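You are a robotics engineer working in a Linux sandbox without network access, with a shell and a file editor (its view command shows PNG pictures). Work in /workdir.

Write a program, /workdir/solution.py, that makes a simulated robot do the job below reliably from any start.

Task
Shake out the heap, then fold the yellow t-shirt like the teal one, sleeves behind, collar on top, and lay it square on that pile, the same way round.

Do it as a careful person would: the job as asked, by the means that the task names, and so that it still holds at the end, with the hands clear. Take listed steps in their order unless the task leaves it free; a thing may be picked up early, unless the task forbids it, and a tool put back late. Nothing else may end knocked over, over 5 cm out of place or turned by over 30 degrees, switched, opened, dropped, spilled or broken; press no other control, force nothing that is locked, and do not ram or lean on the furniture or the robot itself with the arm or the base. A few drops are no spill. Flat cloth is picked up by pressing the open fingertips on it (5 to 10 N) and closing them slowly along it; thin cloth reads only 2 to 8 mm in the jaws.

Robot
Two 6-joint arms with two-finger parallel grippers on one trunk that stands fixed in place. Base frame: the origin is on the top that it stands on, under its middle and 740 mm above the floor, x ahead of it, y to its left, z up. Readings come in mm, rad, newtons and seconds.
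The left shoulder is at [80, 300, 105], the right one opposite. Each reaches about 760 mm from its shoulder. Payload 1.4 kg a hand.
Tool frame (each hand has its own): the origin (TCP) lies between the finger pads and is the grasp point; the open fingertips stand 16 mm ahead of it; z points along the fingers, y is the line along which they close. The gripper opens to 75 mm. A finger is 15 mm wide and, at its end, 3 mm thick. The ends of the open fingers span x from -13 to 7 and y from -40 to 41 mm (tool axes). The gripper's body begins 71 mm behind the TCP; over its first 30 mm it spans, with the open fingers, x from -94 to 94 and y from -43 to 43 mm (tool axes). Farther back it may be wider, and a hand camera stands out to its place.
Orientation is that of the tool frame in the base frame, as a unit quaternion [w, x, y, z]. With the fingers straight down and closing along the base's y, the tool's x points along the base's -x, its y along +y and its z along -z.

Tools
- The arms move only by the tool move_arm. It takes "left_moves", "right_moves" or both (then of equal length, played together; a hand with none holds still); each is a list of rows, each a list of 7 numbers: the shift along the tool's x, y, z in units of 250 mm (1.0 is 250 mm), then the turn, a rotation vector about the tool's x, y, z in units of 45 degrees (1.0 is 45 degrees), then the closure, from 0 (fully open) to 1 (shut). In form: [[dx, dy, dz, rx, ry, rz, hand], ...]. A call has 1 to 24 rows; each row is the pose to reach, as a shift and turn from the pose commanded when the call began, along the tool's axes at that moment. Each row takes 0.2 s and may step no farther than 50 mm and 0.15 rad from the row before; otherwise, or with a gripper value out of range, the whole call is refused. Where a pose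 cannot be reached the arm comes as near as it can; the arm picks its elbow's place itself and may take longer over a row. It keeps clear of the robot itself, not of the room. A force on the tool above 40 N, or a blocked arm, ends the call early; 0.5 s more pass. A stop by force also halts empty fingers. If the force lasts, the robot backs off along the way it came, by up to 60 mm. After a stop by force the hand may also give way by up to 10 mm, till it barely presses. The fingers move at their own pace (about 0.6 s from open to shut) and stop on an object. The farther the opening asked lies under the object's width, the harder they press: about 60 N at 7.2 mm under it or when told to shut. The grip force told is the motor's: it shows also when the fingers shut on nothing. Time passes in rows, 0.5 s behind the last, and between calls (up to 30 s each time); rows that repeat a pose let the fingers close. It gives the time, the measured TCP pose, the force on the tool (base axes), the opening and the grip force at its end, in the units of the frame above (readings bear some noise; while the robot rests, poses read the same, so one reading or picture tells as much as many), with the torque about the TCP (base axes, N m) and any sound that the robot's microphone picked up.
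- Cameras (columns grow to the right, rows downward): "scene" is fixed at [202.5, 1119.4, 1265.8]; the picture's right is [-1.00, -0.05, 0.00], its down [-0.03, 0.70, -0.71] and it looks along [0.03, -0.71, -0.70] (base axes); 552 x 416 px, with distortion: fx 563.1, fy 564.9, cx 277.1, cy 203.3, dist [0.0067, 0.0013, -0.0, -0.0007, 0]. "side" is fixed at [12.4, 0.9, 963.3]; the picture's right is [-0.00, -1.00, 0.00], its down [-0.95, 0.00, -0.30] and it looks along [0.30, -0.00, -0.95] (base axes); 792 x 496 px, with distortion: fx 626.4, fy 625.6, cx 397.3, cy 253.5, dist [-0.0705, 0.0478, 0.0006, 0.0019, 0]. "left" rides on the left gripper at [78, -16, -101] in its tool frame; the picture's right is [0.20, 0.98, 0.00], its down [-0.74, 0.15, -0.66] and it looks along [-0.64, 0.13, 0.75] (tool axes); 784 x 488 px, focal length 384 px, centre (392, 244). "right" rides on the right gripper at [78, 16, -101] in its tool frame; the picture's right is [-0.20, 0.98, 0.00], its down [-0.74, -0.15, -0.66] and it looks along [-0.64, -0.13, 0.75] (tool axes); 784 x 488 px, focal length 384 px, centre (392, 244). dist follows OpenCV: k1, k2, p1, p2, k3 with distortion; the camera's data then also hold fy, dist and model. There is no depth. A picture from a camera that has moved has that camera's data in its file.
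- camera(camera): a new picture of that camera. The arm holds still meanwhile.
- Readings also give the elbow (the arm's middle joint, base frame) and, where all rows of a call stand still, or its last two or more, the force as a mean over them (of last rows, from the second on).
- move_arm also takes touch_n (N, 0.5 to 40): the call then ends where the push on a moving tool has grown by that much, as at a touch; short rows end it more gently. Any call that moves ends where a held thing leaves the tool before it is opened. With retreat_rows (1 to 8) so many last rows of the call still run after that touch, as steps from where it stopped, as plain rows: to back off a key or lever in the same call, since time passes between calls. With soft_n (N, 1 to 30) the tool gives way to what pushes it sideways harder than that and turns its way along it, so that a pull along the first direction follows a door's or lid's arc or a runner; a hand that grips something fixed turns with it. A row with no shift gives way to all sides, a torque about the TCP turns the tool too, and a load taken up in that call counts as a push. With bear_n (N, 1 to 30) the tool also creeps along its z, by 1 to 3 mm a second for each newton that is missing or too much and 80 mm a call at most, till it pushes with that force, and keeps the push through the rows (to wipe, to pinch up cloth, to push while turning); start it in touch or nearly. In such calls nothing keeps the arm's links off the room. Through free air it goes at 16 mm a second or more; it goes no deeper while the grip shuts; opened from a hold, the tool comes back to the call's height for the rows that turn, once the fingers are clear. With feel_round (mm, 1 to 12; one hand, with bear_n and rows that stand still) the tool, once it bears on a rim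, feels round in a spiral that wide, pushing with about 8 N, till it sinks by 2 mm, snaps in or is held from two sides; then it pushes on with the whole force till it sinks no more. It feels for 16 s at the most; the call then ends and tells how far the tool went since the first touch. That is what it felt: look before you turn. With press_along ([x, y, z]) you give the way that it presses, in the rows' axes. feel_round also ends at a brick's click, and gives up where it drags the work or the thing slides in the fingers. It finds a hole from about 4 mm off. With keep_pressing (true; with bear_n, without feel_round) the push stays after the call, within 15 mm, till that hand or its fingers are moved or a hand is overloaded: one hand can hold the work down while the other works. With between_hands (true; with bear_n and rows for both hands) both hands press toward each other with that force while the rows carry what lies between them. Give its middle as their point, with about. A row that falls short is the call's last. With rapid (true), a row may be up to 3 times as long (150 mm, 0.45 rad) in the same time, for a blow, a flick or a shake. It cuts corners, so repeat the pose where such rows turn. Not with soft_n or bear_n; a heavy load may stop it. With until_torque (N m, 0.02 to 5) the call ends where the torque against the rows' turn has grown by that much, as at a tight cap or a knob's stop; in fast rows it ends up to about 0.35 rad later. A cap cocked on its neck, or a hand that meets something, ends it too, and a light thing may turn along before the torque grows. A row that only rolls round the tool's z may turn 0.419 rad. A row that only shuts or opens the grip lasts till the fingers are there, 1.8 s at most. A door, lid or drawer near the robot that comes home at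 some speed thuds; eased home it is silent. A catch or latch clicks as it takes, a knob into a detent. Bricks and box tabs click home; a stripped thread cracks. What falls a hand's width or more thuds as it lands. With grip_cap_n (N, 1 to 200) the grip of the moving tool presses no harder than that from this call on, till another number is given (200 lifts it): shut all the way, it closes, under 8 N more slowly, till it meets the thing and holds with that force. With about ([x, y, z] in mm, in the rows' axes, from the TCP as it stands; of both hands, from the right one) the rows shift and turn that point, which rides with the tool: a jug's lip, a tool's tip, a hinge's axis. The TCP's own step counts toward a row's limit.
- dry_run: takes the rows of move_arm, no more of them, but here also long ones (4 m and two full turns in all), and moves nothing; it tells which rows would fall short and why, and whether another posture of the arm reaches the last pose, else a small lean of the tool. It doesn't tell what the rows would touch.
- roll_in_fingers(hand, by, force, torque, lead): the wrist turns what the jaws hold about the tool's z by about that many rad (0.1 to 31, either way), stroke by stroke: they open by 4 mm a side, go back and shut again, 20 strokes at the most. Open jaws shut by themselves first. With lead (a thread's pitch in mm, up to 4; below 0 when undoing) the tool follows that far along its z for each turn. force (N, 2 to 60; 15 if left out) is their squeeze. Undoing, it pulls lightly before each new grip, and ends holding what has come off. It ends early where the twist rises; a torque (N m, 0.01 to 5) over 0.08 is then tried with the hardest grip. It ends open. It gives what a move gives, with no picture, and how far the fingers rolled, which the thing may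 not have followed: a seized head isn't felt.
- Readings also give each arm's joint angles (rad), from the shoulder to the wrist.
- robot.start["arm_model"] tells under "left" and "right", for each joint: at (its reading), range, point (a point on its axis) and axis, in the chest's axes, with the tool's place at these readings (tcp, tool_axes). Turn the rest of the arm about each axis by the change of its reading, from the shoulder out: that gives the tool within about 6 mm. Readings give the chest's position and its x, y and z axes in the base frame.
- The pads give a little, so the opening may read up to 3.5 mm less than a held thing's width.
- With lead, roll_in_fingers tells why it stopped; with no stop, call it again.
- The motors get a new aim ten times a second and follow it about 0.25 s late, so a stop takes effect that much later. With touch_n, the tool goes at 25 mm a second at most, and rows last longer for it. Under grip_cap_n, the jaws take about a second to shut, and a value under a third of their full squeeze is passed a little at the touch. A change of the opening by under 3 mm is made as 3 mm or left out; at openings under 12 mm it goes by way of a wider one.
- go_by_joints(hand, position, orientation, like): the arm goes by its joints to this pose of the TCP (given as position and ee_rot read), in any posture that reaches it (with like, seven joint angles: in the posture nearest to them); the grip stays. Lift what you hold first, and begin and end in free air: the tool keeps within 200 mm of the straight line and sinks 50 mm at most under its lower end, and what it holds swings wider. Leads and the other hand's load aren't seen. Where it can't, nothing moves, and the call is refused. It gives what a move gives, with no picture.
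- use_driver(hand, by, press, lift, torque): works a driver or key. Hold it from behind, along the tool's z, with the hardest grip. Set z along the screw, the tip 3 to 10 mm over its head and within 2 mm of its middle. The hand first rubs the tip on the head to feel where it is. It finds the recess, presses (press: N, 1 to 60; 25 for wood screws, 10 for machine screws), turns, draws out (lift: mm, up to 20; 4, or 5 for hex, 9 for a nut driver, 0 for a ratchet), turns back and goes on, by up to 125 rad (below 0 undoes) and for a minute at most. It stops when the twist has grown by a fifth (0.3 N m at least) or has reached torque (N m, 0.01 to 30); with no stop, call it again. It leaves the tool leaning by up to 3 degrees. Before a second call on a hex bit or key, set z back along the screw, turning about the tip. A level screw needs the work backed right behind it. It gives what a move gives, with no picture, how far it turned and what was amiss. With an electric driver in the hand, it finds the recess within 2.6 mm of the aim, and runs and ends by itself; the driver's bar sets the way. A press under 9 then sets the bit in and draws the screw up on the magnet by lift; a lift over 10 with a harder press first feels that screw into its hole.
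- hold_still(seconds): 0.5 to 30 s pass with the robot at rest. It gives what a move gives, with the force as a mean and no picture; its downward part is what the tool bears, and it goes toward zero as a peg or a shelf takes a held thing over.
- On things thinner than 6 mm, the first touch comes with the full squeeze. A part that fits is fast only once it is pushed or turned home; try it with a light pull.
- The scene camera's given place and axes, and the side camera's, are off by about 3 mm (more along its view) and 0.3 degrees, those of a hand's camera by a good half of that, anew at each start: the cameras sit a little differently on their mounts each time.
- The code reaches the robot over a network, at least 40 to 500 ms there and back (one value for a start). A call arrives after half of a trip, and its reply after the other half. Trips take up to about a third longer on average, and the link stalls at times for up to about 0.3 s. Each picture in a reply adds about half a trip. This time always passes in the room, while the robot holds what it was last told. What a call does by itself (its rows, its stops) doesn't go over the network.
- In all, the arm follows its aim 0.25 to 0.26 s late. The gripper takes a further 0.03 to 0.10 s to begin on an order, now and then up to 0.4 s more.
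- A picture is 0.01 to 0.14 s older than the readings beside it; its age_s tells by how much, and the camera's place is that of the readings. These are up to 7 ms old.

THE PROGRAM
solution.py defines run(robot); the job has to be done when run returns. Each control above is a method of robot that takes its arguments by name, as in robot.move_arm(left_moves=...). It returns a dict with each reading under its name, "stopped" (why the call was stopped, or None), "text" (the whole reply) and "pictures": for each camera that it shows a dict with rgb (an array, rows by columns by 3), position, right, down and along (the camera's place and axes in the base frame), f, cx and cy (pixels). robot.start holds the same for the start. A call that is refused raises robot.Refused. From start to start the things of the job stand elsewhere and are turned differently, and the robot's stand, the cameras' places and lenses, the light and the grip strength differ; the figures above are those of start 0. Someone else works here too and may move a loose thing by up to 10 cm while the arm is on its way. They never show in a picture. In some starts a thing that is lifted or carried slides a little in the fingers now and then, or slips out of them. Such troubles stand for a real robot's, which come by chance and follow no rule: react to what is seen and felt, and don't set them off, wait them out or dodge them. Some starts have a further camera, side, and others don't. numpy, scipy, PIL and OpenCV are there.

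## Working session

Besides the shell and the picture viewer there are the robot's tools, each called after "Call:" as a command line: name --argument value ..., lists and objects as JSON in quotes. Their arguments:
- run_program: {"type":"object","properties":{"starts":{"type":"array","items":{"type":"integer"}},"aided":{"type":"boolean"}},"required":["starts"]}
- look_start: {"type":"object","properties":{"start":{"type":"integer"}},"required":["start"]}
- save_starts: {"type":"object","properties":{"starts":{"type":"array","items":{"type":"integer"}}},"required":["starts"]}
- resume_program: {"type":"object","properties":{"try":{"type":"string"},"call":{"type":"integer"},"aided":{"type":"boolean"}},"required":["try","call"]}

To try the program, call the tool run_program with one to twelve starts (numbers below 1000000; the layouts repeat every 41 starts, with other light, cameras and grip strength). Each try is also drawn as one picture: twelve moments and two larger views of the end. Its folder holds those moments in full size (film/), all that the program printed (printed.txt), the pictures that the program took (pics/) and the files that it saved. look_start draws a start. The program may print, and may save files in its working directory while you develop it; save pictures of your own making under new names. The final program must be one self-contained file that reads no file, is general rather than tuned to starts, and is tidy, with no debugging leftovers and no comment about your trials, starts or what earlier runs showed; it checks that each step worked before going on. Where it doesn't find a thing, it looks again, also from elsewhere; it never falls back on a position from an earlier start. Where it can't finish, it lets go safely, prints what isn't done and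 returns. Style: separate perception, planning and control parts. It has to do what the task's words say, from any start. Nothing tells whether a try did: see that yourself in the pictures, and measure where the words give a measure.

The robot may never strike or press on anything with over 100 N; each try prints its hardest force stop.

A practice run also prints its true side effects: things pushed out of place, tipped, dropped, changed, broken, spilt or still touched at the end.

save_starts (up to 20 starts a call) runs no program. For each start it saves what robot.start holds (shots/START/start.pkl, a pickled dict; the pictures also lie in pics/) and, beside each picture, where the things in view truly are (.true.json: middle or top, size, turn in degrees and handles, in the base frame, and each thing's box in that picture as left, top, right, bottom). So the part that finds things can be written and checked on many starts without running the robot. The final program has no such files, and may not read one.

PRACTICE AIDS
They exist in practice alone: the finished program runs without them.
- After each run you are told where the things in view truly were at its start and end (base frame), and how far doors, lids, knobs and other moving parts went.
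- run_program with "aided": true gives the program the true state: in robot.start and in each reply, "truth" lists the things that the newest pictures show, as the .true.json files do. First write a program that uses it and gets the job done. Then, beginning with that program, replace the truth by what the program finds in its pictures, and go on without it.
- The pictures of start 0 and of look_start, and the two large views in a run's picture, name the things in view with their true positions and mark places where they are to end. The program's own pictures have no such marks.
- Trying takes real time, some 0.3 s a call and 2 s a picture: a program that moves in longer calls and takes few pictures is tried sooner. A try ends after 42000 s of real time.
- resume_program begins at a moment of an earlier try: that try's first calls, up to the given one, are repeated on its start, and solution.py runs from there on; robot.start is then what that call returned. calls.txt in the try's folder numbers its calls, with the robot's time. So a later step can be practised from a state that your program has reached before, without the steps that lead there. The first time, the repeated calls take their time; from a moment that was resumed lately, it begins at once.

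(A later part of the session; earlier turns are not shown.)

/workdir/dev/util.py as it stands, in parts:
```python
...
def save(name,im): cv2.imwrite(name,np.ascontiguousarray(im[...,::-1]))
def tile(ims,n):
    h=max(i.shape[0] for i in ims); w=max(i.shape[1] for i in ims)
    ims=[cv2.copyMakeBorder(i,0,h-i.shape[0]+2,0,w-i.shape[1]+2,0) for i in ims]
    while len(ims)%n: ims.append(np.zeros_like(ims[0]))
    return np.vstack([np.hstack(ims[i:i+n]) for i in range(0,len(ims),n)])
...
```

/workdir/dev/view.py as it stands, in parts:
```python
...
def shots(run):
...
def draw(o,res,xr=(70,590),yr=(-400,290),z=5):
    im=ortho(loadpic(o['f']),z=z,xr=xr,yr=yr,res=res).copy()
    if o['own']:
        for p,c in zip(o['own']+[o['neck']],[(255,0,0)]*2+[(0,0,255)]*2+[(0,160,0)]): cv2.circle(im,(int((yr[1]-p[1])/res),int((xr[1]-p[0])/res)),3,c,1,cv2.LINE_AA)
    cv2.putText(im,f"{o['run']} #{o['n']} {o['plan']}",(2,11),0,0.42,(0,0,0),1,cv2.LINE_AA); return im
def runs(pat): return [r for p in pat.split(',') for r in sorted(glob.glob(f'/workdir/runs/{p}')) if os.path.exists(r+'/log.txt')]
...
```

Call:
run_program --starts '[3,5,7,9,14,19,21,28,31,33,38,43]' --aided true

```text
start 3: the program ran to its end; ended at 193 s after 75 calls; force stops 0; side effects: none; picture: runs/045_start3/film.png
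truly, at the start (base frame, mm): yellow t-shirt middle [333.0, -221.0, 32.0], its own corners (two of the hem, then the upper outer ends) [[254.0, -225.0, 1.0], [326.0, -216.0, 1.0], [382.0, -319.0, 1.0], [278.0, -144.0, 1.0]], the middle of its top edge [417.0, -243.0, 5.0], 20% lying open; folded teal t-shirt middle [259.0, 434.0, 31.0], turned 96.0 degrees; folded red t-shirt middle [259.0, 427.0, 10.0], turned 94.0 degrees
truly, at the end (base frame, mm): yellow t-shirt middle [343.0, -27.0, 9.0], its own corners (two of the hem, then the upper outer ends) [[136.0, -77.0, 22.0], [196.0, 69.0, 8.0], [454.0, 30.0, 32.0], [432.0, -7.0, 21.0]], the middle of its top edge [533.0, 3.0, 2.0], 52% lying open; folded teal t-shirt middle [259.0, 434.0, 31.0], turned 96.0 degrees; folded red t-shirt middle [259.0, 427.0, 10.0], turned 94.0 degrees
Not done: the yellow t-shirt is not folded (the attempts are used up).

start 5: the program ran to its end; ended at 253 s after 103 calls; force stops 0; side effects: none; picture: runs/045_start5/film.png
truly, at the start (base frame, mm): yellow t-shirt middle [333.0, -121.0, 32.0], its own corners (two of the hem, then the upper outer ends) [[254.0, -125.0, 1.0], [326.0, -116.0, 1.0], [382.0, -219.0, 1.0], [278.0, -44.0, 1.0]], the middle of its top edge [417.0, -143.0, 5.0], 20% lying open; folded red t-shirt middle [217.0, 500.0, 10.0], turned 90.0 degrees; folded teal t-shirt middle [216.0, 504.0, 31.0], turned 93.0 degrees
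truly, at the end (base frame, mm): yellow t-shirt middle [280.0, -13.0, 6.0], its own corners (two of the hem, then the upper outer ends) [[189.0, 206.0, 19.0], [368.0, 25.0, 13.0], [201.0, -268.0, 6.0], [473.0, 100.0, 6.0]], the middle of its top edge [379.0, -142.0, 2.0], 64% lying open; folded teal t-shirt middle [216.0, 504.0, 31.0], turned 93.0 degrees; folded red t-shirt middle [217.0, 500.0, 10.0], turned 90.0 degrees
Not done: the yellow t-shirt is not shaken out (the shirt doesn't come to lie flat).

start 7: the program ran to its end; ended at 314 s after 131 calls; force stops 0; side effects: none; picture: runs/045_start7/film.png
truly, at the start (base frame, mm): yellow t-shirt middle [333.0, -221.0, 32.0], its own corners (two of the hem, then the upper outer ends) [[254.0, -225.0, 1.0], [326.0, -216.0, 1.0], [382.0, -319.0, 1.0], [278.0, -144.0, 1.0]], the middle of its top edge [417.0, -243.0, 5.0], 20% lying open; folded teal t-shirt middle [287.0, 424.0, 31.0], turned 112.0 degrees; folded red t-shirt middle [290.0, 421.0, 10.0], turned 109.0 degrees
truly, at the end (base frame, mm): yellow t-shirt middle [349.0, 404.0, 46.0], its own corners (two of the hem, then the upper outer ends) [[292.0, 317.0, 44.0], [384.0, 306.0, 1.0], [310.0, 439.0, 60.0], [332.0, 439.0, 53.0]], the middle of its top edge [276.0, 361.0, 52.0], 24% lying open; folded teal t-shirt middle [236.0, 390.0, 31.0], turned 117.0 degrees; folded red t-shirt middle [256.0, 394.0, 10.0], turned 115.0 degrees
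Not done: the yellow t-shirt doesn't lie neatly on the pile (the attempts are used up).

start 9: the program ran to its end; ended at 317 s after 128 calls; force stops 0; side effects: none; picture: runs/045_start9/film.png
truly, at the start (base frame, mm): yellow t-shirt middle [333.0, -221.0, 32.0], its own corners (two of the hem, then the upper outer ends) [[254.0, -225.0, 1.0], [326.0, -216.0, 1.0], [382.0, -319.0, 1.0], [278.0, -144.0, 1.0]], the middle of its top edge [417.0, -243.0, 5.0], 20% lying open; folded teal t-shirt middle [284.0, 352.0, 31.0], turned 119.0 degrees; folded red t-shirt middle [288.0, 353.0, 10.0], turned 117.0 degrees
truly, at the end (base frame, mm): yellow t-shirt middle [309.0, 334.0, 61.0], its own corners (two of the hem, then the upper outer ends) [[252.0, 249.0, 47.0], [377.0, 262.0, 2.0], [301.0, 354.0, 59.0], [302.0, 341.0, 55.0]], the middle of its top edge [206.0, 306.0, 48.0], 25% lying open; folded teal t-shirt middle [277.0, 345.0, 31.0], turned 116.0 degrees; folded red t-shirt middle [281.0, 346.0, 10.0], turned 114.0 degrees
Not done: the yellow t-shirt doesn't lie neatly on the pile (the attempts are used up).

start 14: the program ran to its end; ended at 389 s after 169 calls; force stops 1, the hardest at 44 N; side effects: none; picture: runs/045_start14/film.png
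truly, at the start (base frame, mm): yellow t-shirt middle [333.0, -121.0, 32.0], its own corners (two of the hem, then the upper outer ends) [[254.0, -125.0, 1.0], [326.0, -116.0, 1.0], [382.0, -219.0, 1.0], [278.0, -44.0, 1.0]], the middle of its top edge [417.0, -143.0, 5.0], 20% lying open; folded red t-shirt middle [191.0, 536.0, 10.0], turned 73.0 degrees; folded teal t-shirt middle [189.0, 538.0, 31.0], turned 76.0 degrees
truly, at the end (base frame, mm): yellow t-shirt middle [181.0, 519.0, 58.0], its own corners (two of the hem, then the upper outer ends) [[91.0, 406.0, 39.0], [106.0, 517.0, 55.0], [151.0, 562.0, 56.0], [123.0, 521.0, 63.0]], the middle of its top edge [75.0, 495.0, 47.0], 25% lying open; folded teal t-shirt middle [193.0, 511.0, 31.0], turned 101.0 degrees; folded red t-shirt middle [195.0, 498.0, 10.0], turned 103.0 degrees; linen press plug middle [-172.0, 600.0, 220.0], turned -90.0 degrees; iron cord middle [-226.0, 650.0, 176.0]; linen press cord middle [-246.0, 508.0, 134.0]
Not done: the yellow t-shirt doesn't lie neatly on the pile (the attempts are used up).

start 19: the program ran to its end; ended at 208 s after 76 calls; force stops 0; side effects: none; picture: runs/045_start19/film.png
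truly, at the start (base frame, mm): yellow t-shirt middle [333.0, -121.0, 32.0], its own corners (two of the hem, then the upper outer ends) [[254.0, -125.0, 1.0], [326.0, -116.0, 1.0], [382.0, -219.0, 1.0], [278.0, -44.0, 1.0]], the middle of its top edge [417.0, -143.0, 5.0], 20% lying open; folded red t-shirt middle [218.0, 528.0, 10.0], turned 109.0 degrees; folded teal t-shirt middle [216.0, 532.0, 31.0], turned 112.0 degrees
truly, at the end (base frame, mm): yellow t-shirt middle [373.0, 16.0, 10.0], its own corners (two of the hem, then the upper outer ends) [[192.0, -38.0, 28.0], [172.0, 92.0, 17.0], [458.0, 1.0, 22.0], [505.0, -9.0, 14.0]], the middle of its top edge [554.0, 5.0, -27.0], 43% lying open; folded teal t-shirt middle [216.0, 532.0, 31.0], turned 112.0 degrees; folded red t-shirt middle [218.0, 528.0, 10.0], turned 109.0 degrees; linen press plug middle [-172.0, 600.0, 220.0], turned -90.0 degrees; iron plug middle [-172.0, 600.0, 340.0], turned -90.0 degrees; iron cord middle [-226.0, 650.0, 176.0]
Not done: the yellow t-shirt is not folded (the attempts are used up).

start 21: the program ran to its end; ended at 167 s after 70 calls; force stops 0; side effects: none; picture: runs/045_start21/film.png
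truly, at the start (base frame, mm): yellow t-shirt middle [327.0, -239.0, 32.0], its own corners (two of the hem, then the upper outer ends) [[406.0, -235.0, 1.0], [334.0, -244.0, 1.0], [278.0, -141.0, 1.0], [382.0, -316.0, 1.0]], the middle of its top edge [243.0, -217.0, 5.0], 21% lying open; folded teal t-shirt middle [287.0, 423.0, 31.0], turned 71.0 degrees; folded red t-shirt middle [289.0, 417.0, 10.0], turned 69.0 degrees
truly, at the end (base frame, mm): yellow t-shirt middle [345.0, 11.0, 10.0], its own corners (two of the hem, then the upper outer ends) [[170.0, -45.0, 38.0], [165.0, 31.0, 29.0], [444.0, 15.0, 12.0], [475.0, 0.0, 18.0]], the middle of its top edge [539.0, -2.0, 2.0], 47% lying open; folded teal t-shirt middle [287.0, 423.0, 31.0], turned 71.0 degrees; folded red t-shirt middle [289.0, 417.0, 10.0], turned 69.0 degrees
Not done: the yellow t-shirt is not folded (the attempts are used up).

start 28: the program ran to its end; ended at 301 s after 133 calls; force stops 0; side effects: child pile was pushed out of place; child pile was pushed out of place; picture: runs/045_start28/film.png
truly, at the start (base frame, mm): yellow t-shirt middle [327.0, -239.0, 32.0], its own corners (two of the hem, then the upper outer ends) [[406.0, -235.0, 1.0], [334.0, -244.0, 1.0], [278.0, -141.0, 1.0], [382.0, -316.0, 1.0]], the middle of its top edge [243.0, -217.0, 5.0], 21% lying open; folded teal t-shirt middle [349.0, 468.0, 31.0], turned 105.0 degrees; folded red t-shirt middle [350.0, 459.0, 10.0], turned 102.0 degrees
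truly, at the end (base frame, mm): yellow t-shirt middle [246.0, 40.0, 21.0], its own corners (two of the hem, then the upper outer ends) [[162.0, 139.0, 37.0], [277.0, 162.0, 15.0], [293.0, 13.0, 25.0], [287.0, 13.0, 29.0]], the middle of its top edge [353.0, -24.0, 5.0], 25% lying open; folded teal t-shirt middle [207.0, 430.0, 31.0], turned 121.0 degrees; folded red t-shirt middle [273.0, 441.0, 10.0], turned 112.0 degrees; iron cord middle [-226.0, 550.0, 176.0]
Not done: the yellow t-shirt doesn't lie neatly on the pile (the attempts are used up).

start 31: the program ran to its end; ended at 172 s after 72 calls; force stops 1, the hardest at 40 N; side effects: none; picture: runs/045_start31/film.png
truly, at the start (base frame, mm): yellow t-shirt middle [333.0, -221.0, 32.0], its own corners (two of the hem, then the upper outer ends) [[254.0, -225.0, 1.0], [326.0, -216.0, 1.0], [382.0, -319.0, 1.0], [278.0, -144.0, 1.0]], the middle of its top edge [417.0, -243.0, 5.0], 20% lying open; folded teal t-shirt middle [351.0, 460.0, 31.0], turned 89.0 degrees; folded red t-shirt middle [353.0, 459.0, 10.0], turned 86.0 degrees
truly, at the end (base frame, mm): yellow t-shirt middle [339.0, 18.0, 9.0], its own corners (two of the hem, then the upper outer ends) [[143.0, -39.0, 20.0], [137.0, 73.0, 25.0], [445.0, 44.0, 31.0], [465.0, 2.0, 14.0]], the middle of its top edge [533.0, -8.0, 2.0], 52% lying open; folded teal t-shirt middle [351.0, 460.0, 31.0], turned 89.0 degrees; folded red t-shirt middle [353.0, 459.0, 10.0], turned 86.0 degrees
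Not done: the yellow t-shirt is not folded (the attempts are used up).

start 33: the program ran to its end; ended at 185 s after 75 calls; force stops 1, the hardest at 40 N; side effects: none; picture: runs/045_start33/film.png
truly, at the start (base frame, mm): yellow t-shirt middle [327.0, -139.0, 32.0], its own corners (two of the hem, then the upper outer ends) [[406.0, -135.0, 1.0], [334.0, -144.0, 1.0], [278.0, -41.0, 1.0], [382.0, -216.0, 1.0]], the middle of its top edge [243.0, -117.0, 5.0], 21% lying open; folded red t-shirt middle [205.0, 560.0, 10.0], turned 91.0 degrees; folded teal t-shirt middle [205.0, 565.0, 31.0], turned 93.0 degrees
truly, at the end (base frame, mm): yellow t-shirt middle [347.0, 5.0, 10.0], its own corners (two of the hem, then the upper outer ends) [[168.0, -83.0, 10.0], [144.0, 43.0, 25.0], [465.0, 9.0, 17.0], [460.0, -27.0, 36.0]], the middle of its top edge [541.0, -1.0, 1.0], 48% lying open; folded teal t-shirt middle [205.0, 565.0, 31.0], turned 93.0 degrees; folded red t-shirt middle [205.0, 560.0, 10.0], turned 91.0 degrees; linen press plug middle [-172.0, 600.0, 220.0], turned -90.0 degrees; iron plug middle [-172.0, 600.0, 340.0], turned -90.0 degrees; iron cord middle [-226.0, 650.0, 176.0]
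Not done: the yellow t-shirt is not folded (the attempts are used up).

start 38: the program ran to its end; ended at 159 s after 63 calls; force stops 0; side effects: none; picture: runs/045_start38/film.png
truly, at the start (base frame, mm): yellow t-shirt middle [333.0, -221.0, 32.0], its own corners (two of the hem, then the upper outer ends) [[254.0, -225.0, 1.0], [326.0, -216.0, 1.0], [382.0, -319.0, 1.0], [278.0, -144.0, 1.0]], the middle of its top edge [417.0, -243.0, 5.0], 20% lying open; folded teal t-shirt middle [344.0, 441.0, 31.0], turned 109.0 degrees; folded red t-shirt middle [346.0, 435.0, 10.0], turned 106.0 degrees
truly, at the end (base frame, mm): yellow t-shirt middle [337.0, 8.0, 5.0], its own corners (two of the hem, then the upper outer ends) [[144.0, -156.0, 2.0], [158.0, 85.0, 5.0], [404.0, 185.0, 18.0], [494.0, -129.0, 14.0]], the middle of its top edge [528.0, 59.0, 2.0], 81% lying open; folded teal t-shirt middle [344.0, 441.0, 31.0], turned 109.0 degrees; folded red t-shirt middle [346.0, 435.0, 10.0], turned 106.0 degrees; linen press plug middle [-172.0, 500.0, 220.0], turned -90.0 degrees; iron cord middle [-226.0, 550.0, 176.0]
Not done: the yellow t-shirt is not folded (the attempts are used up).

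start 43: the program ran to its end; ended at 318 s after 141 calls; force stops 0; side effects: none; picture: runs/045_start43/film.png
truly, at the start (base frame, mm): yellow t-shirt middle [327.0, -139.0, 32.0], its own corners (two of the hem, then the upper outer ends) [[406.0, -135.0, 1.0], [334.0, -144.0, 1.0], [278.0, -41.0, 1.0], [382.0, -216.0, 1.0]], the middle of its top edge [243.0, -117.0, 5.0], 21% lying open; folded teal t-shirt middle [244.0, 514.0, 31.0], turned 95.0 degrees; folded red t-shirt middle [243.0, 508.0, 10.0], turned 92.0 degrees
truly, at the end (base frame, mm): yellow t-shirt middle [241.0, 507.0, 61.0], its own corners (two of the hem, then the upper outer ends) [[169.0, 466.0, 54.0], [198.0, 564.0, 43.0], [208.0, 523.0, 57.0], [189.0, 514.0, 68.0]], the middle of its top edge [137.0, 497.0, 55.0], 24% lying open; folded teal t-shirt middle [235.0, 506.0, 31.0], turned 102.0 degrees; folded red t-shirt middle [242.0, 498.0, 10.0], turned 100.0 degrees
Not done: the yellow t-shirt doesn't lie neatly on the pile (the attempts are used up).
```

```bash
cd /workdir; for d in runs/045_*; do echo "== ${d#runs/045_}: $(grep -E '^PLAN' $d/log.txt | awk '{printf "%s ",$2}')"; grep -E "^(box|profile|STRAYS|RES|follow False|pinch False)|stopped|reach" $d/log.txt | sed "s/[][,]//g;s/\.0//g" | cut -c1-150; done; python3 dev/view.py "045*" 6 "0,6" 2.4 f
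```

```text
== start14: drag ends ends hem hem side side half fetch lift 
#38 t=88.8 real 8 move_arm n=13 | l 508 90 25 gap 42/0 F -1 1 0 | r 486 -200 24 gap 43/0 F -4 -1 -1 stopped in row 6 (left hand): the force on the too
pinch False 42 43
profile 123.5 37.5 -4 (78 -160) (83 -158) (83 -159) (88 -176) (91 -185)
profile 122.1 57.1 -7 (65 -76) (74 -67) (75 -81) (78 -88) (77 -95)
box mid 327 28 up -7 L 417 W 161 over 12
box mid 422 12 up -10 L 213 W 177 over 3
box mid 296 15 up -13 L 237 W 178 over 3
box mid 295 15 up -14 L 236 W 178 over 3
RES False
#147 t=352.6 real 13 move_arm n=23 | l 162 390 31 gap 73.6/0 F 2 -4 5  left hand out of reach approached as far as the arm can: row 15 (row 15: the ar
#149 t=354.6 real 8 move_arm n=3 | l 154 392 43 gap 44.4/0 F 0 -1 -1  left hand out of reach approached as far as the arm can: row 1 (row 1: the arm w
#157 t=371.3 real 2 move_arm n=19 | l 163 361 110 gap 75/0 F 1 0 1  left hand out of reach approached as far as the arm can: row 5 (row 5: the arm wou
== start19: drag ends ends hem side side half 
profile 154.8 24 -2 (63 -160) (66 -160) (70 -161) (90 -199) (104 -197)
profile 156 44.2 -4 (56 -80) (55 -81) (58 -82) (80 -99) (92 -108)
box mid 355 17 up -5 L 400 W 159 over 27
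pinch False 0.9 5.8
== start21: drag ends ends hem side side half 
profile 123.2 24.5 -2 (65 -160) (72 -158) (88 -158) (97 -199) (103 -195)
profile 124.2 43.1 -6 (38 -91) (62 -90) (86 -94) (94 -96) (98 -102)
box mid 335 12 up -0 L 424 W 185 over 18
#63 t=154.8 real 2 move_arm n=10 | l 112 139 93 gap 44.8/0 F 2 -1 1 | r 100 -111 85 gap 44/0 F 1 2 2  left hand out of reach approached as far as the 
== start28: drag ends ends hem side side half fetch lift 
profile 129.7 25.2 -2 (68 -161) (71 -158) (77 -158) (93 -206) (101 -190)
profile 121.2 29.3 -3 (70 -53) (72 -52) (76 -70) (91 -91) (96 -108)
box mid 333 25 up -5 L 421 W 164 over 28
box mid 433 12 up -7 L 215 W 194 over 8
box mid 297 34 up -13 L 229 W 194 over 5
box mid 297 34 up -13 L 229 W 195 over 5
#100 t=236.9 real 47 move_arm n=11 | l 254 127 187 gap 0/39 F 2 -1 0 | r 218 -30 188 gap 3.6/18 F 0 -1 1 stopped in row 10 (left hand): the held thing
follow False 0 3.6
RES False
== start3: drag ends ends hem side side half 
profile 118.1 -17.3 3 (60 -161) (53 -161) (53 -161) (73 -244) (89 -183)
profile 118.1 -50.7 8 (87 -88) (70 -95) (67 -101) (78 -106) (87 -113)
box mid 330 -28 up 5 L 427 W 189 over 17
pinch False 2.2 0
== start31: drag ends ends hem side side half 
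profile 122.9 34.6 -5 (101 -162) (105 -160) (105 -161) (103 -205) (99 -191)
profile 117.2 27.8 -6 (89 -68) (98 -70) (105 -79) (103 -88) (98 -96)
box mid 330 17 up -7 L 429 W 187 over 11
#63 t=156 real 14 move_arm n=13 | l 150 105 25 gap 30/0 F 1 0 -1 | r 124 -35 16 gap 32.4/0 F 0 -1 -2 stopped in row 7 (left hand): the force on the to
pinch False 30 32.4
== start33: drag ends ends hem side side half 
profile 130.2 13.2 -1 (89 -161) (89 -157) (101 -158) (103 -233) (104 -183)
profile 124.7 35.3 -5 (52 -84) (65 -88) (84 -83) (90 -87) (93 -97)
box mid 338 13 up -0 L 426 W 170 over 25
#67 t=169.4 real 24 move_arm n=13 | l 146 75 25 gap 45.5/0 F -1 1 3 stopped in row 6 (left hand): the force on the tool passed its limit at 40 N (the 
pinch False 45.5 4.3
== start38: drag ends ends hem side side 
profile 116.7 -14.1 12 (66 -162) (110 -160) (120 -162) (162 -208) (-156 -185)
#55 t=144.6 real 22 move_arm n=20 | l 178 -142 35 gap 2.7/59 F 1 -4 0 | r 489 -108 44 gap 3.5/24 F -5 -3 -1  right hand out of reach approached as far
follow False 3.5 2.7
== start43: drag ends ends hem side side half fetch lift 
profile 114.3 29.3 -2 (106 -160) (106 -159) (108 -159) (105 -180) (100 -184)
profile 110.1 22.5 -1 (99 -94) (103 -95) (106 -94) (105 -85) (101 -80)
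box mid 325 24 up -0 L 430 W 198 over 2
box mid 421 20 up -0 L 231 W 207 over 2
box mid 312 18 up -9 L 251 W 203 over 1
box mid 312 18 up -9 L 251 W 203 over 1
RES False
== start5: drag ends drag drag ends ends ends drag ends ends 
#28 t=67.7 real 33 move_arm n=6 | r 323 118 33 gap 0/37 F -1 1 0 stopped in row 6 (right hand): the held thing left the tool; the commanded pose is no
follow False 0
== start7: drag ends ends hem side side half fetch lift 
profile 127.9 23.1 0 (69 -161) (68 -159) (80 -160) (94 -205) (100 -186)
profile 124.8 12.7 -1 (79 -62) (81 -60) (90 -78) (102 -91) (104 -98)
box mid 335 16 up 1 L 421 W 182 over 16
box mid 448 11 up 5 L 199 W 201 over 8
box mid 279 26 up -13 L 211 W 198 over 5
box mid 279 26 up -14 L 211 W 198 over 6
RES False
== start9: drag ends hem side side half fetch lift 
profile 124.7 25.4 -5 (69 -158) (66 -160) (67 -159) (82 -233) (97 -181)
profile 122.3 24.6 -6 (60 -71) (65 -75) (68 -81) (84 -89) (95 -95)
box mid 331 -2 up -5 L 423 W 163 over 17
box mid 428 -8 up -6 L 220 W 181 over 5
box mid 284 19 up -15 L 230 W 181 over 5
box mid 284 19 up -15 L 230 W 181 over 5
RES False
```

View /workdir/tmp/a.png

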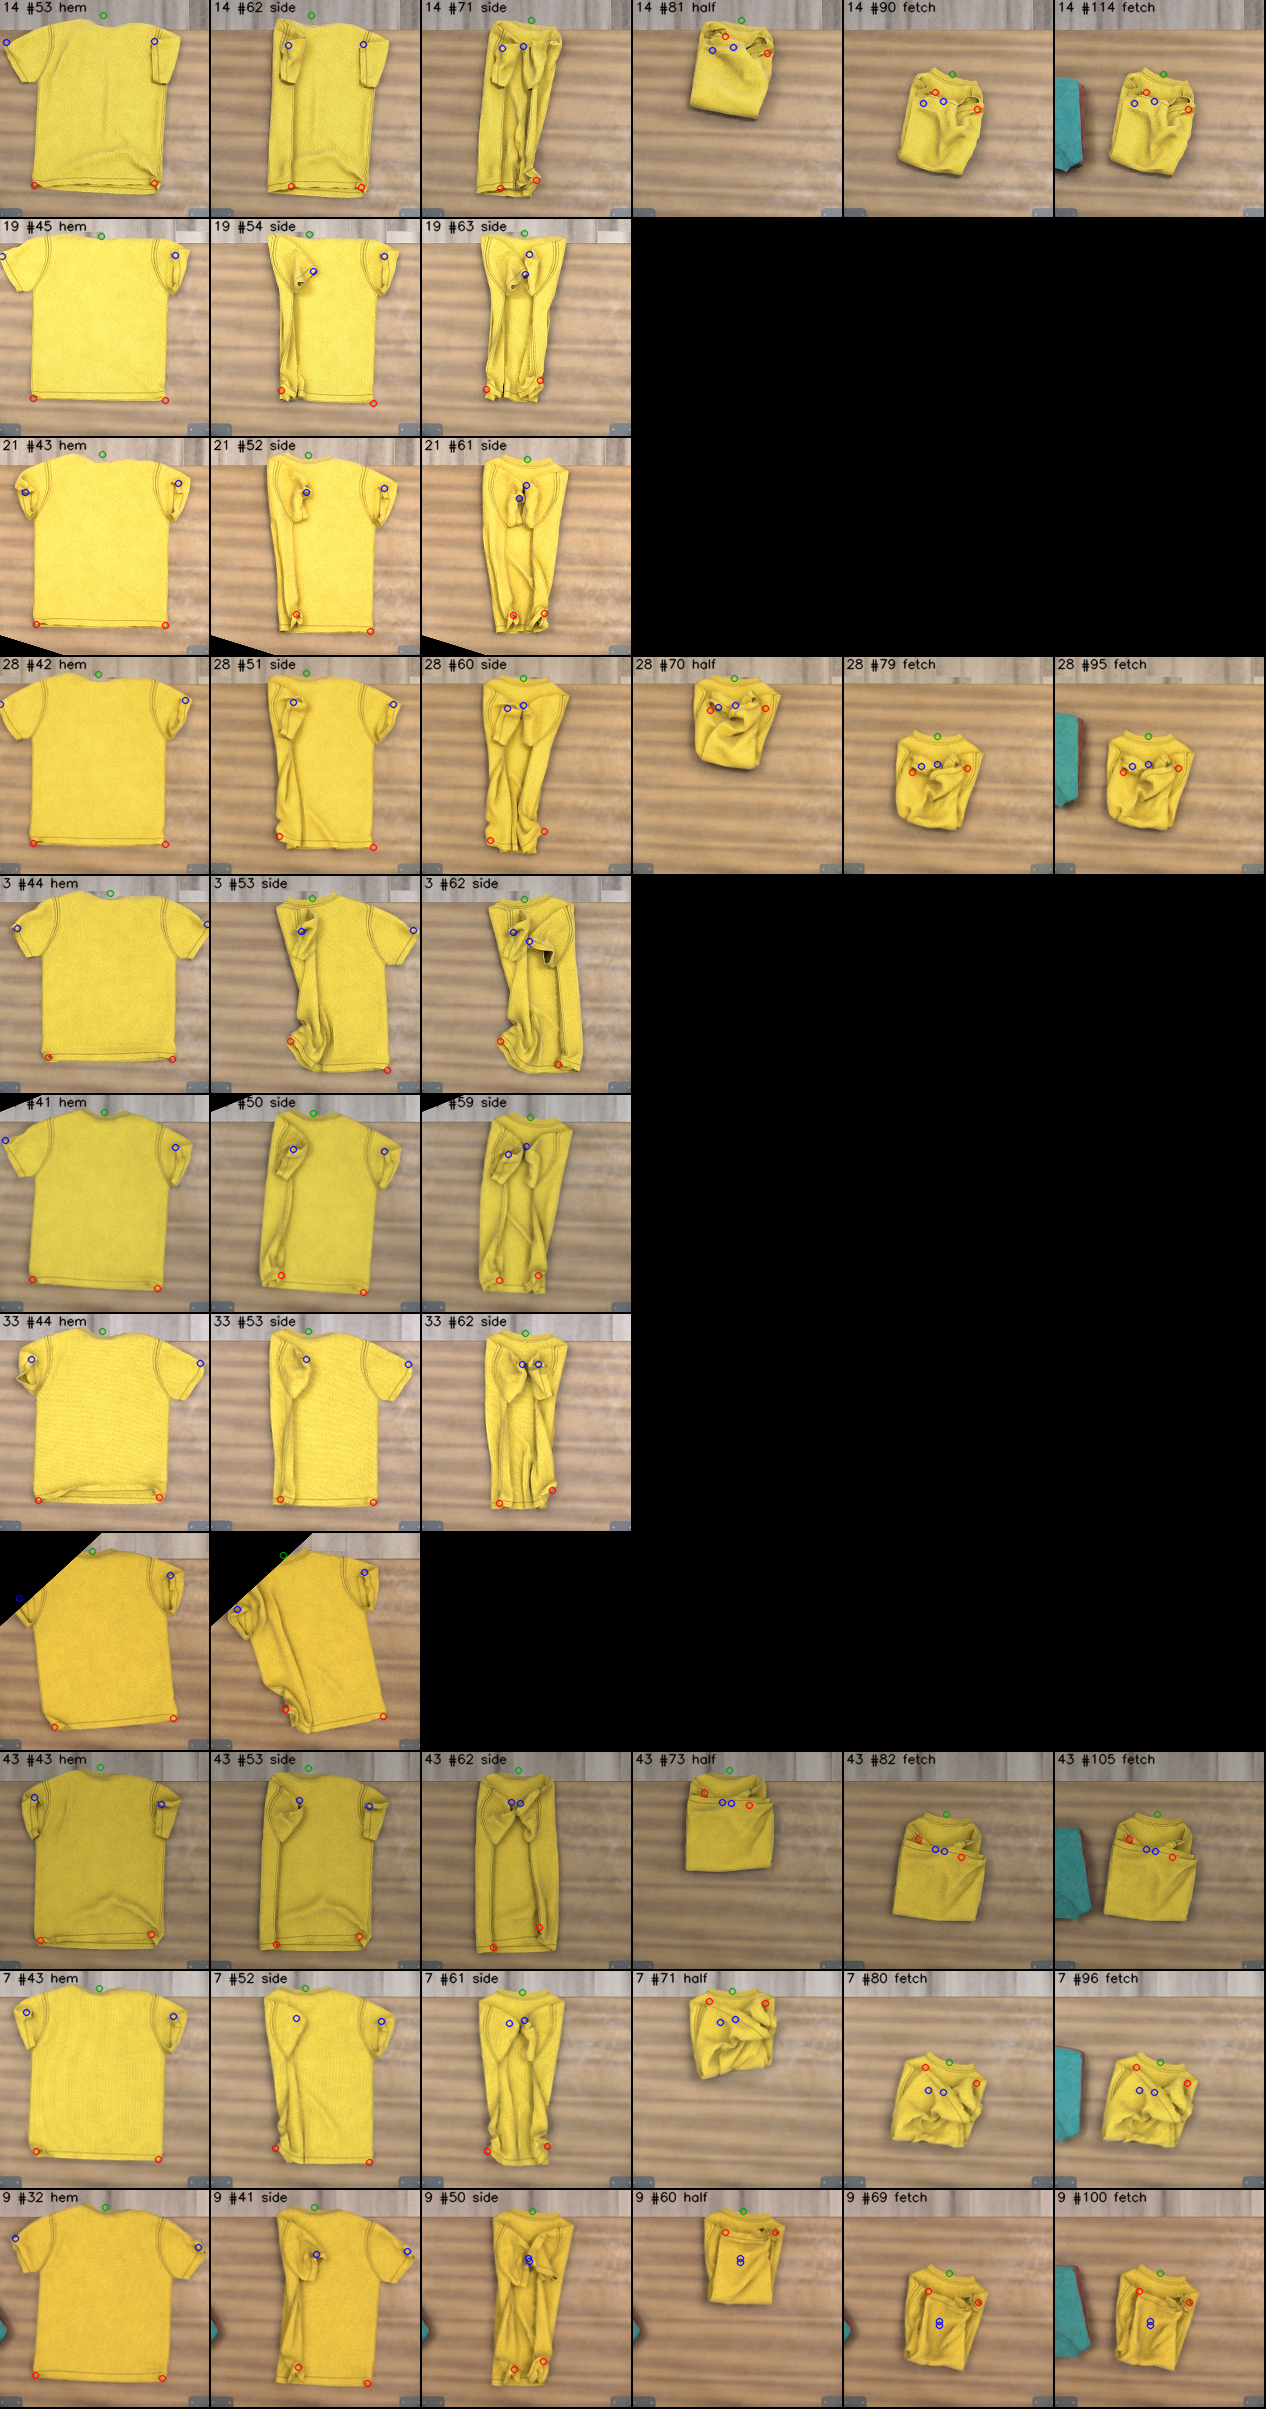

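```bash
cd /workdir && cat > tmp/hem.py <<'E'
import sys; sys.path.insert(0,'/workdir/dev')
from view import *
ims=[]
for run in runs(sys.argv[1]):
    S=[o for o in shots(run) if o['kind']=='LOOK']
    k=[i for i,o in enumerate(S) if o['plan'].startswith('side')]
    if len(k)<2: continue
    ims+=[draw(o,1.0,xr=(85,255),yr=(-190,220)) for o in S[k[0]-1:k[0]+2]]
save('/workdir/tmp/a.png',tile(ims,3))
E
python3 tmp/hem.py "045_start19,045_start21,045_start28,045_start31,045_start43,045_start7,045_start9"; for s in 19 28 43 7; do grep -A7 -m1 "PLAN side" runs/045_start$s/log.txt | grep -v "cam side" | cut -c1-170; done
```

```text
PLAN side True {'left': ([514.0, 205.0], -36, 13), 'right': ([174.0, 157.0], 63, 28)}
#49 t=132.5 real 36 move_arm n=13 | l [500, 190, 28] gap 2.5/21 F [-5, 1, -1] | r [190, 156, 28] gap 2.8/52 F [0, 1, 0] 
pinch True [2.5, 2.8]
#50 t=137.5 real 86 move_arm n=20 | l [495, 42, 32] gap 2.5/21 F [5, -3, 2] | r [195, 82, 38] gap 2.5/53 F [1, 3, 2] 
follow True [2.5, 2.5]
#51 t=140.0 real 41 move_arm n=7 | l [494, 14, 102] gap 31.7/0 F [-4, 3, -3] | r [190, 43, 100] gap 32.0/0 F [0, -2, -2] 
#52 t=143.6 real 12 move_arm n=11 | l [505, 234, 126] gap 40.7/0 F [3, -2, 1] | r [200, -49, 127] gap 40.9/0 F [1, 0, 0] 
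PLAN side True {'left': ([499.0, 204.0], -35, 13), 'right': ([155.0, 159.0], 63, 28)}
#46 t=108.9 real 37 move_arm n=13 | l [484, 192, 24] gap 2.4/26 F [-4, 2, -1] | r [172, 159, 30] gap 2.7/55 F [-1, 2, 0] 
pinch True [2.4, 2.7]
#47 t=113.6 real 77 move_arm n=20 | l [484, 50, 38] gap 2.4/26 F [-6, 3, -1] | r [178, 84, 39] gap 2.7/55 F [1, 1, 3] 
follow True [2.4, 2.7]
#48 t=115.8 real 34 move_arm n=7 | l [482, 20, 101] gap 31.8/0 F [4, -4, 1] | r [170, 45, 100] gap 31.5/0 F [1, 1, -1] 
#49 t=119.2 real 25 move_arm n=11 | l [488, 232, 126] gap 40.8/0 F [4, 0, 0] | r [202, -49, 126] gap 40.5/0 F [1, 0, 0] 
PLAN side True {'left': ([486.0, 178.0], -36, 8), 'right': ([142.0, 148.0], 63, 28)}
#47 t=111.4 real 40 move_arm n=13 | l [474, 166, 26] gap 3.9/44 F [-4, 2, -2] | r [159, 134, 16] gap 0.0/40 F [-1, -1, -3] 
#48 t=114.6 real 52 move_arm n=13 | r [165, 132, 12] gap 2.0/20 F [-2, 0, -2] 
pinch True [3.9, 2.0]
#49 t=119.3 real 79 move_arm n=20 | l [469, 67, 37] gap 3.6/44 F [-6, 3, -1] | r [162, 80, 29] gap 2.0/19 F [1, 2, 0] 
follow True [3.6, 2.0]
#50 t=121.6 real 28 move_arm n=8 | l [469, 38, 101] gap 33.0/0 F [-4, 2, -2] | r [160, 49, 100] gap 31.4/0 F [0, 0, -2] 
PLAN side True {'left': ([498.0, 202.0], -36, 13), 'right': ([160.0, 153.0], 62, 28)}
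#47 t=117.3 real 43 move_arm n=13 | l [482, 188, 24] gap 3.4/56 F [-5, 2, -1] | r [178, 151, 28] gap 3.8/56 F [0, 0, 1] 
pinch True [3.4, 3.8]
#48 t=122.1 real 97 move_arm n=20 | l [479, 48, 44] gap 3.4/56 F [0, 0, 1] | r [182, 97, 39] gap 3.4/56 F [1, 2, 1] 
follow True [3.4, 3.4]
#49 t=124.3 real 39 move_arm n=7 | l [479, 20, 102] gap 31.9/0 F [-2, 0, -1] | r [177, 60, 100] gap 32.7/0 F [-1, -1, -1] 
#50 t=127.2 real 6 move_arm n=11 | l [487, 233, 126] gap 41.0/0 F [6, 0, 1] | r [201, -48, 127] gap 38.8/0 F [0, 0, -1] 
```

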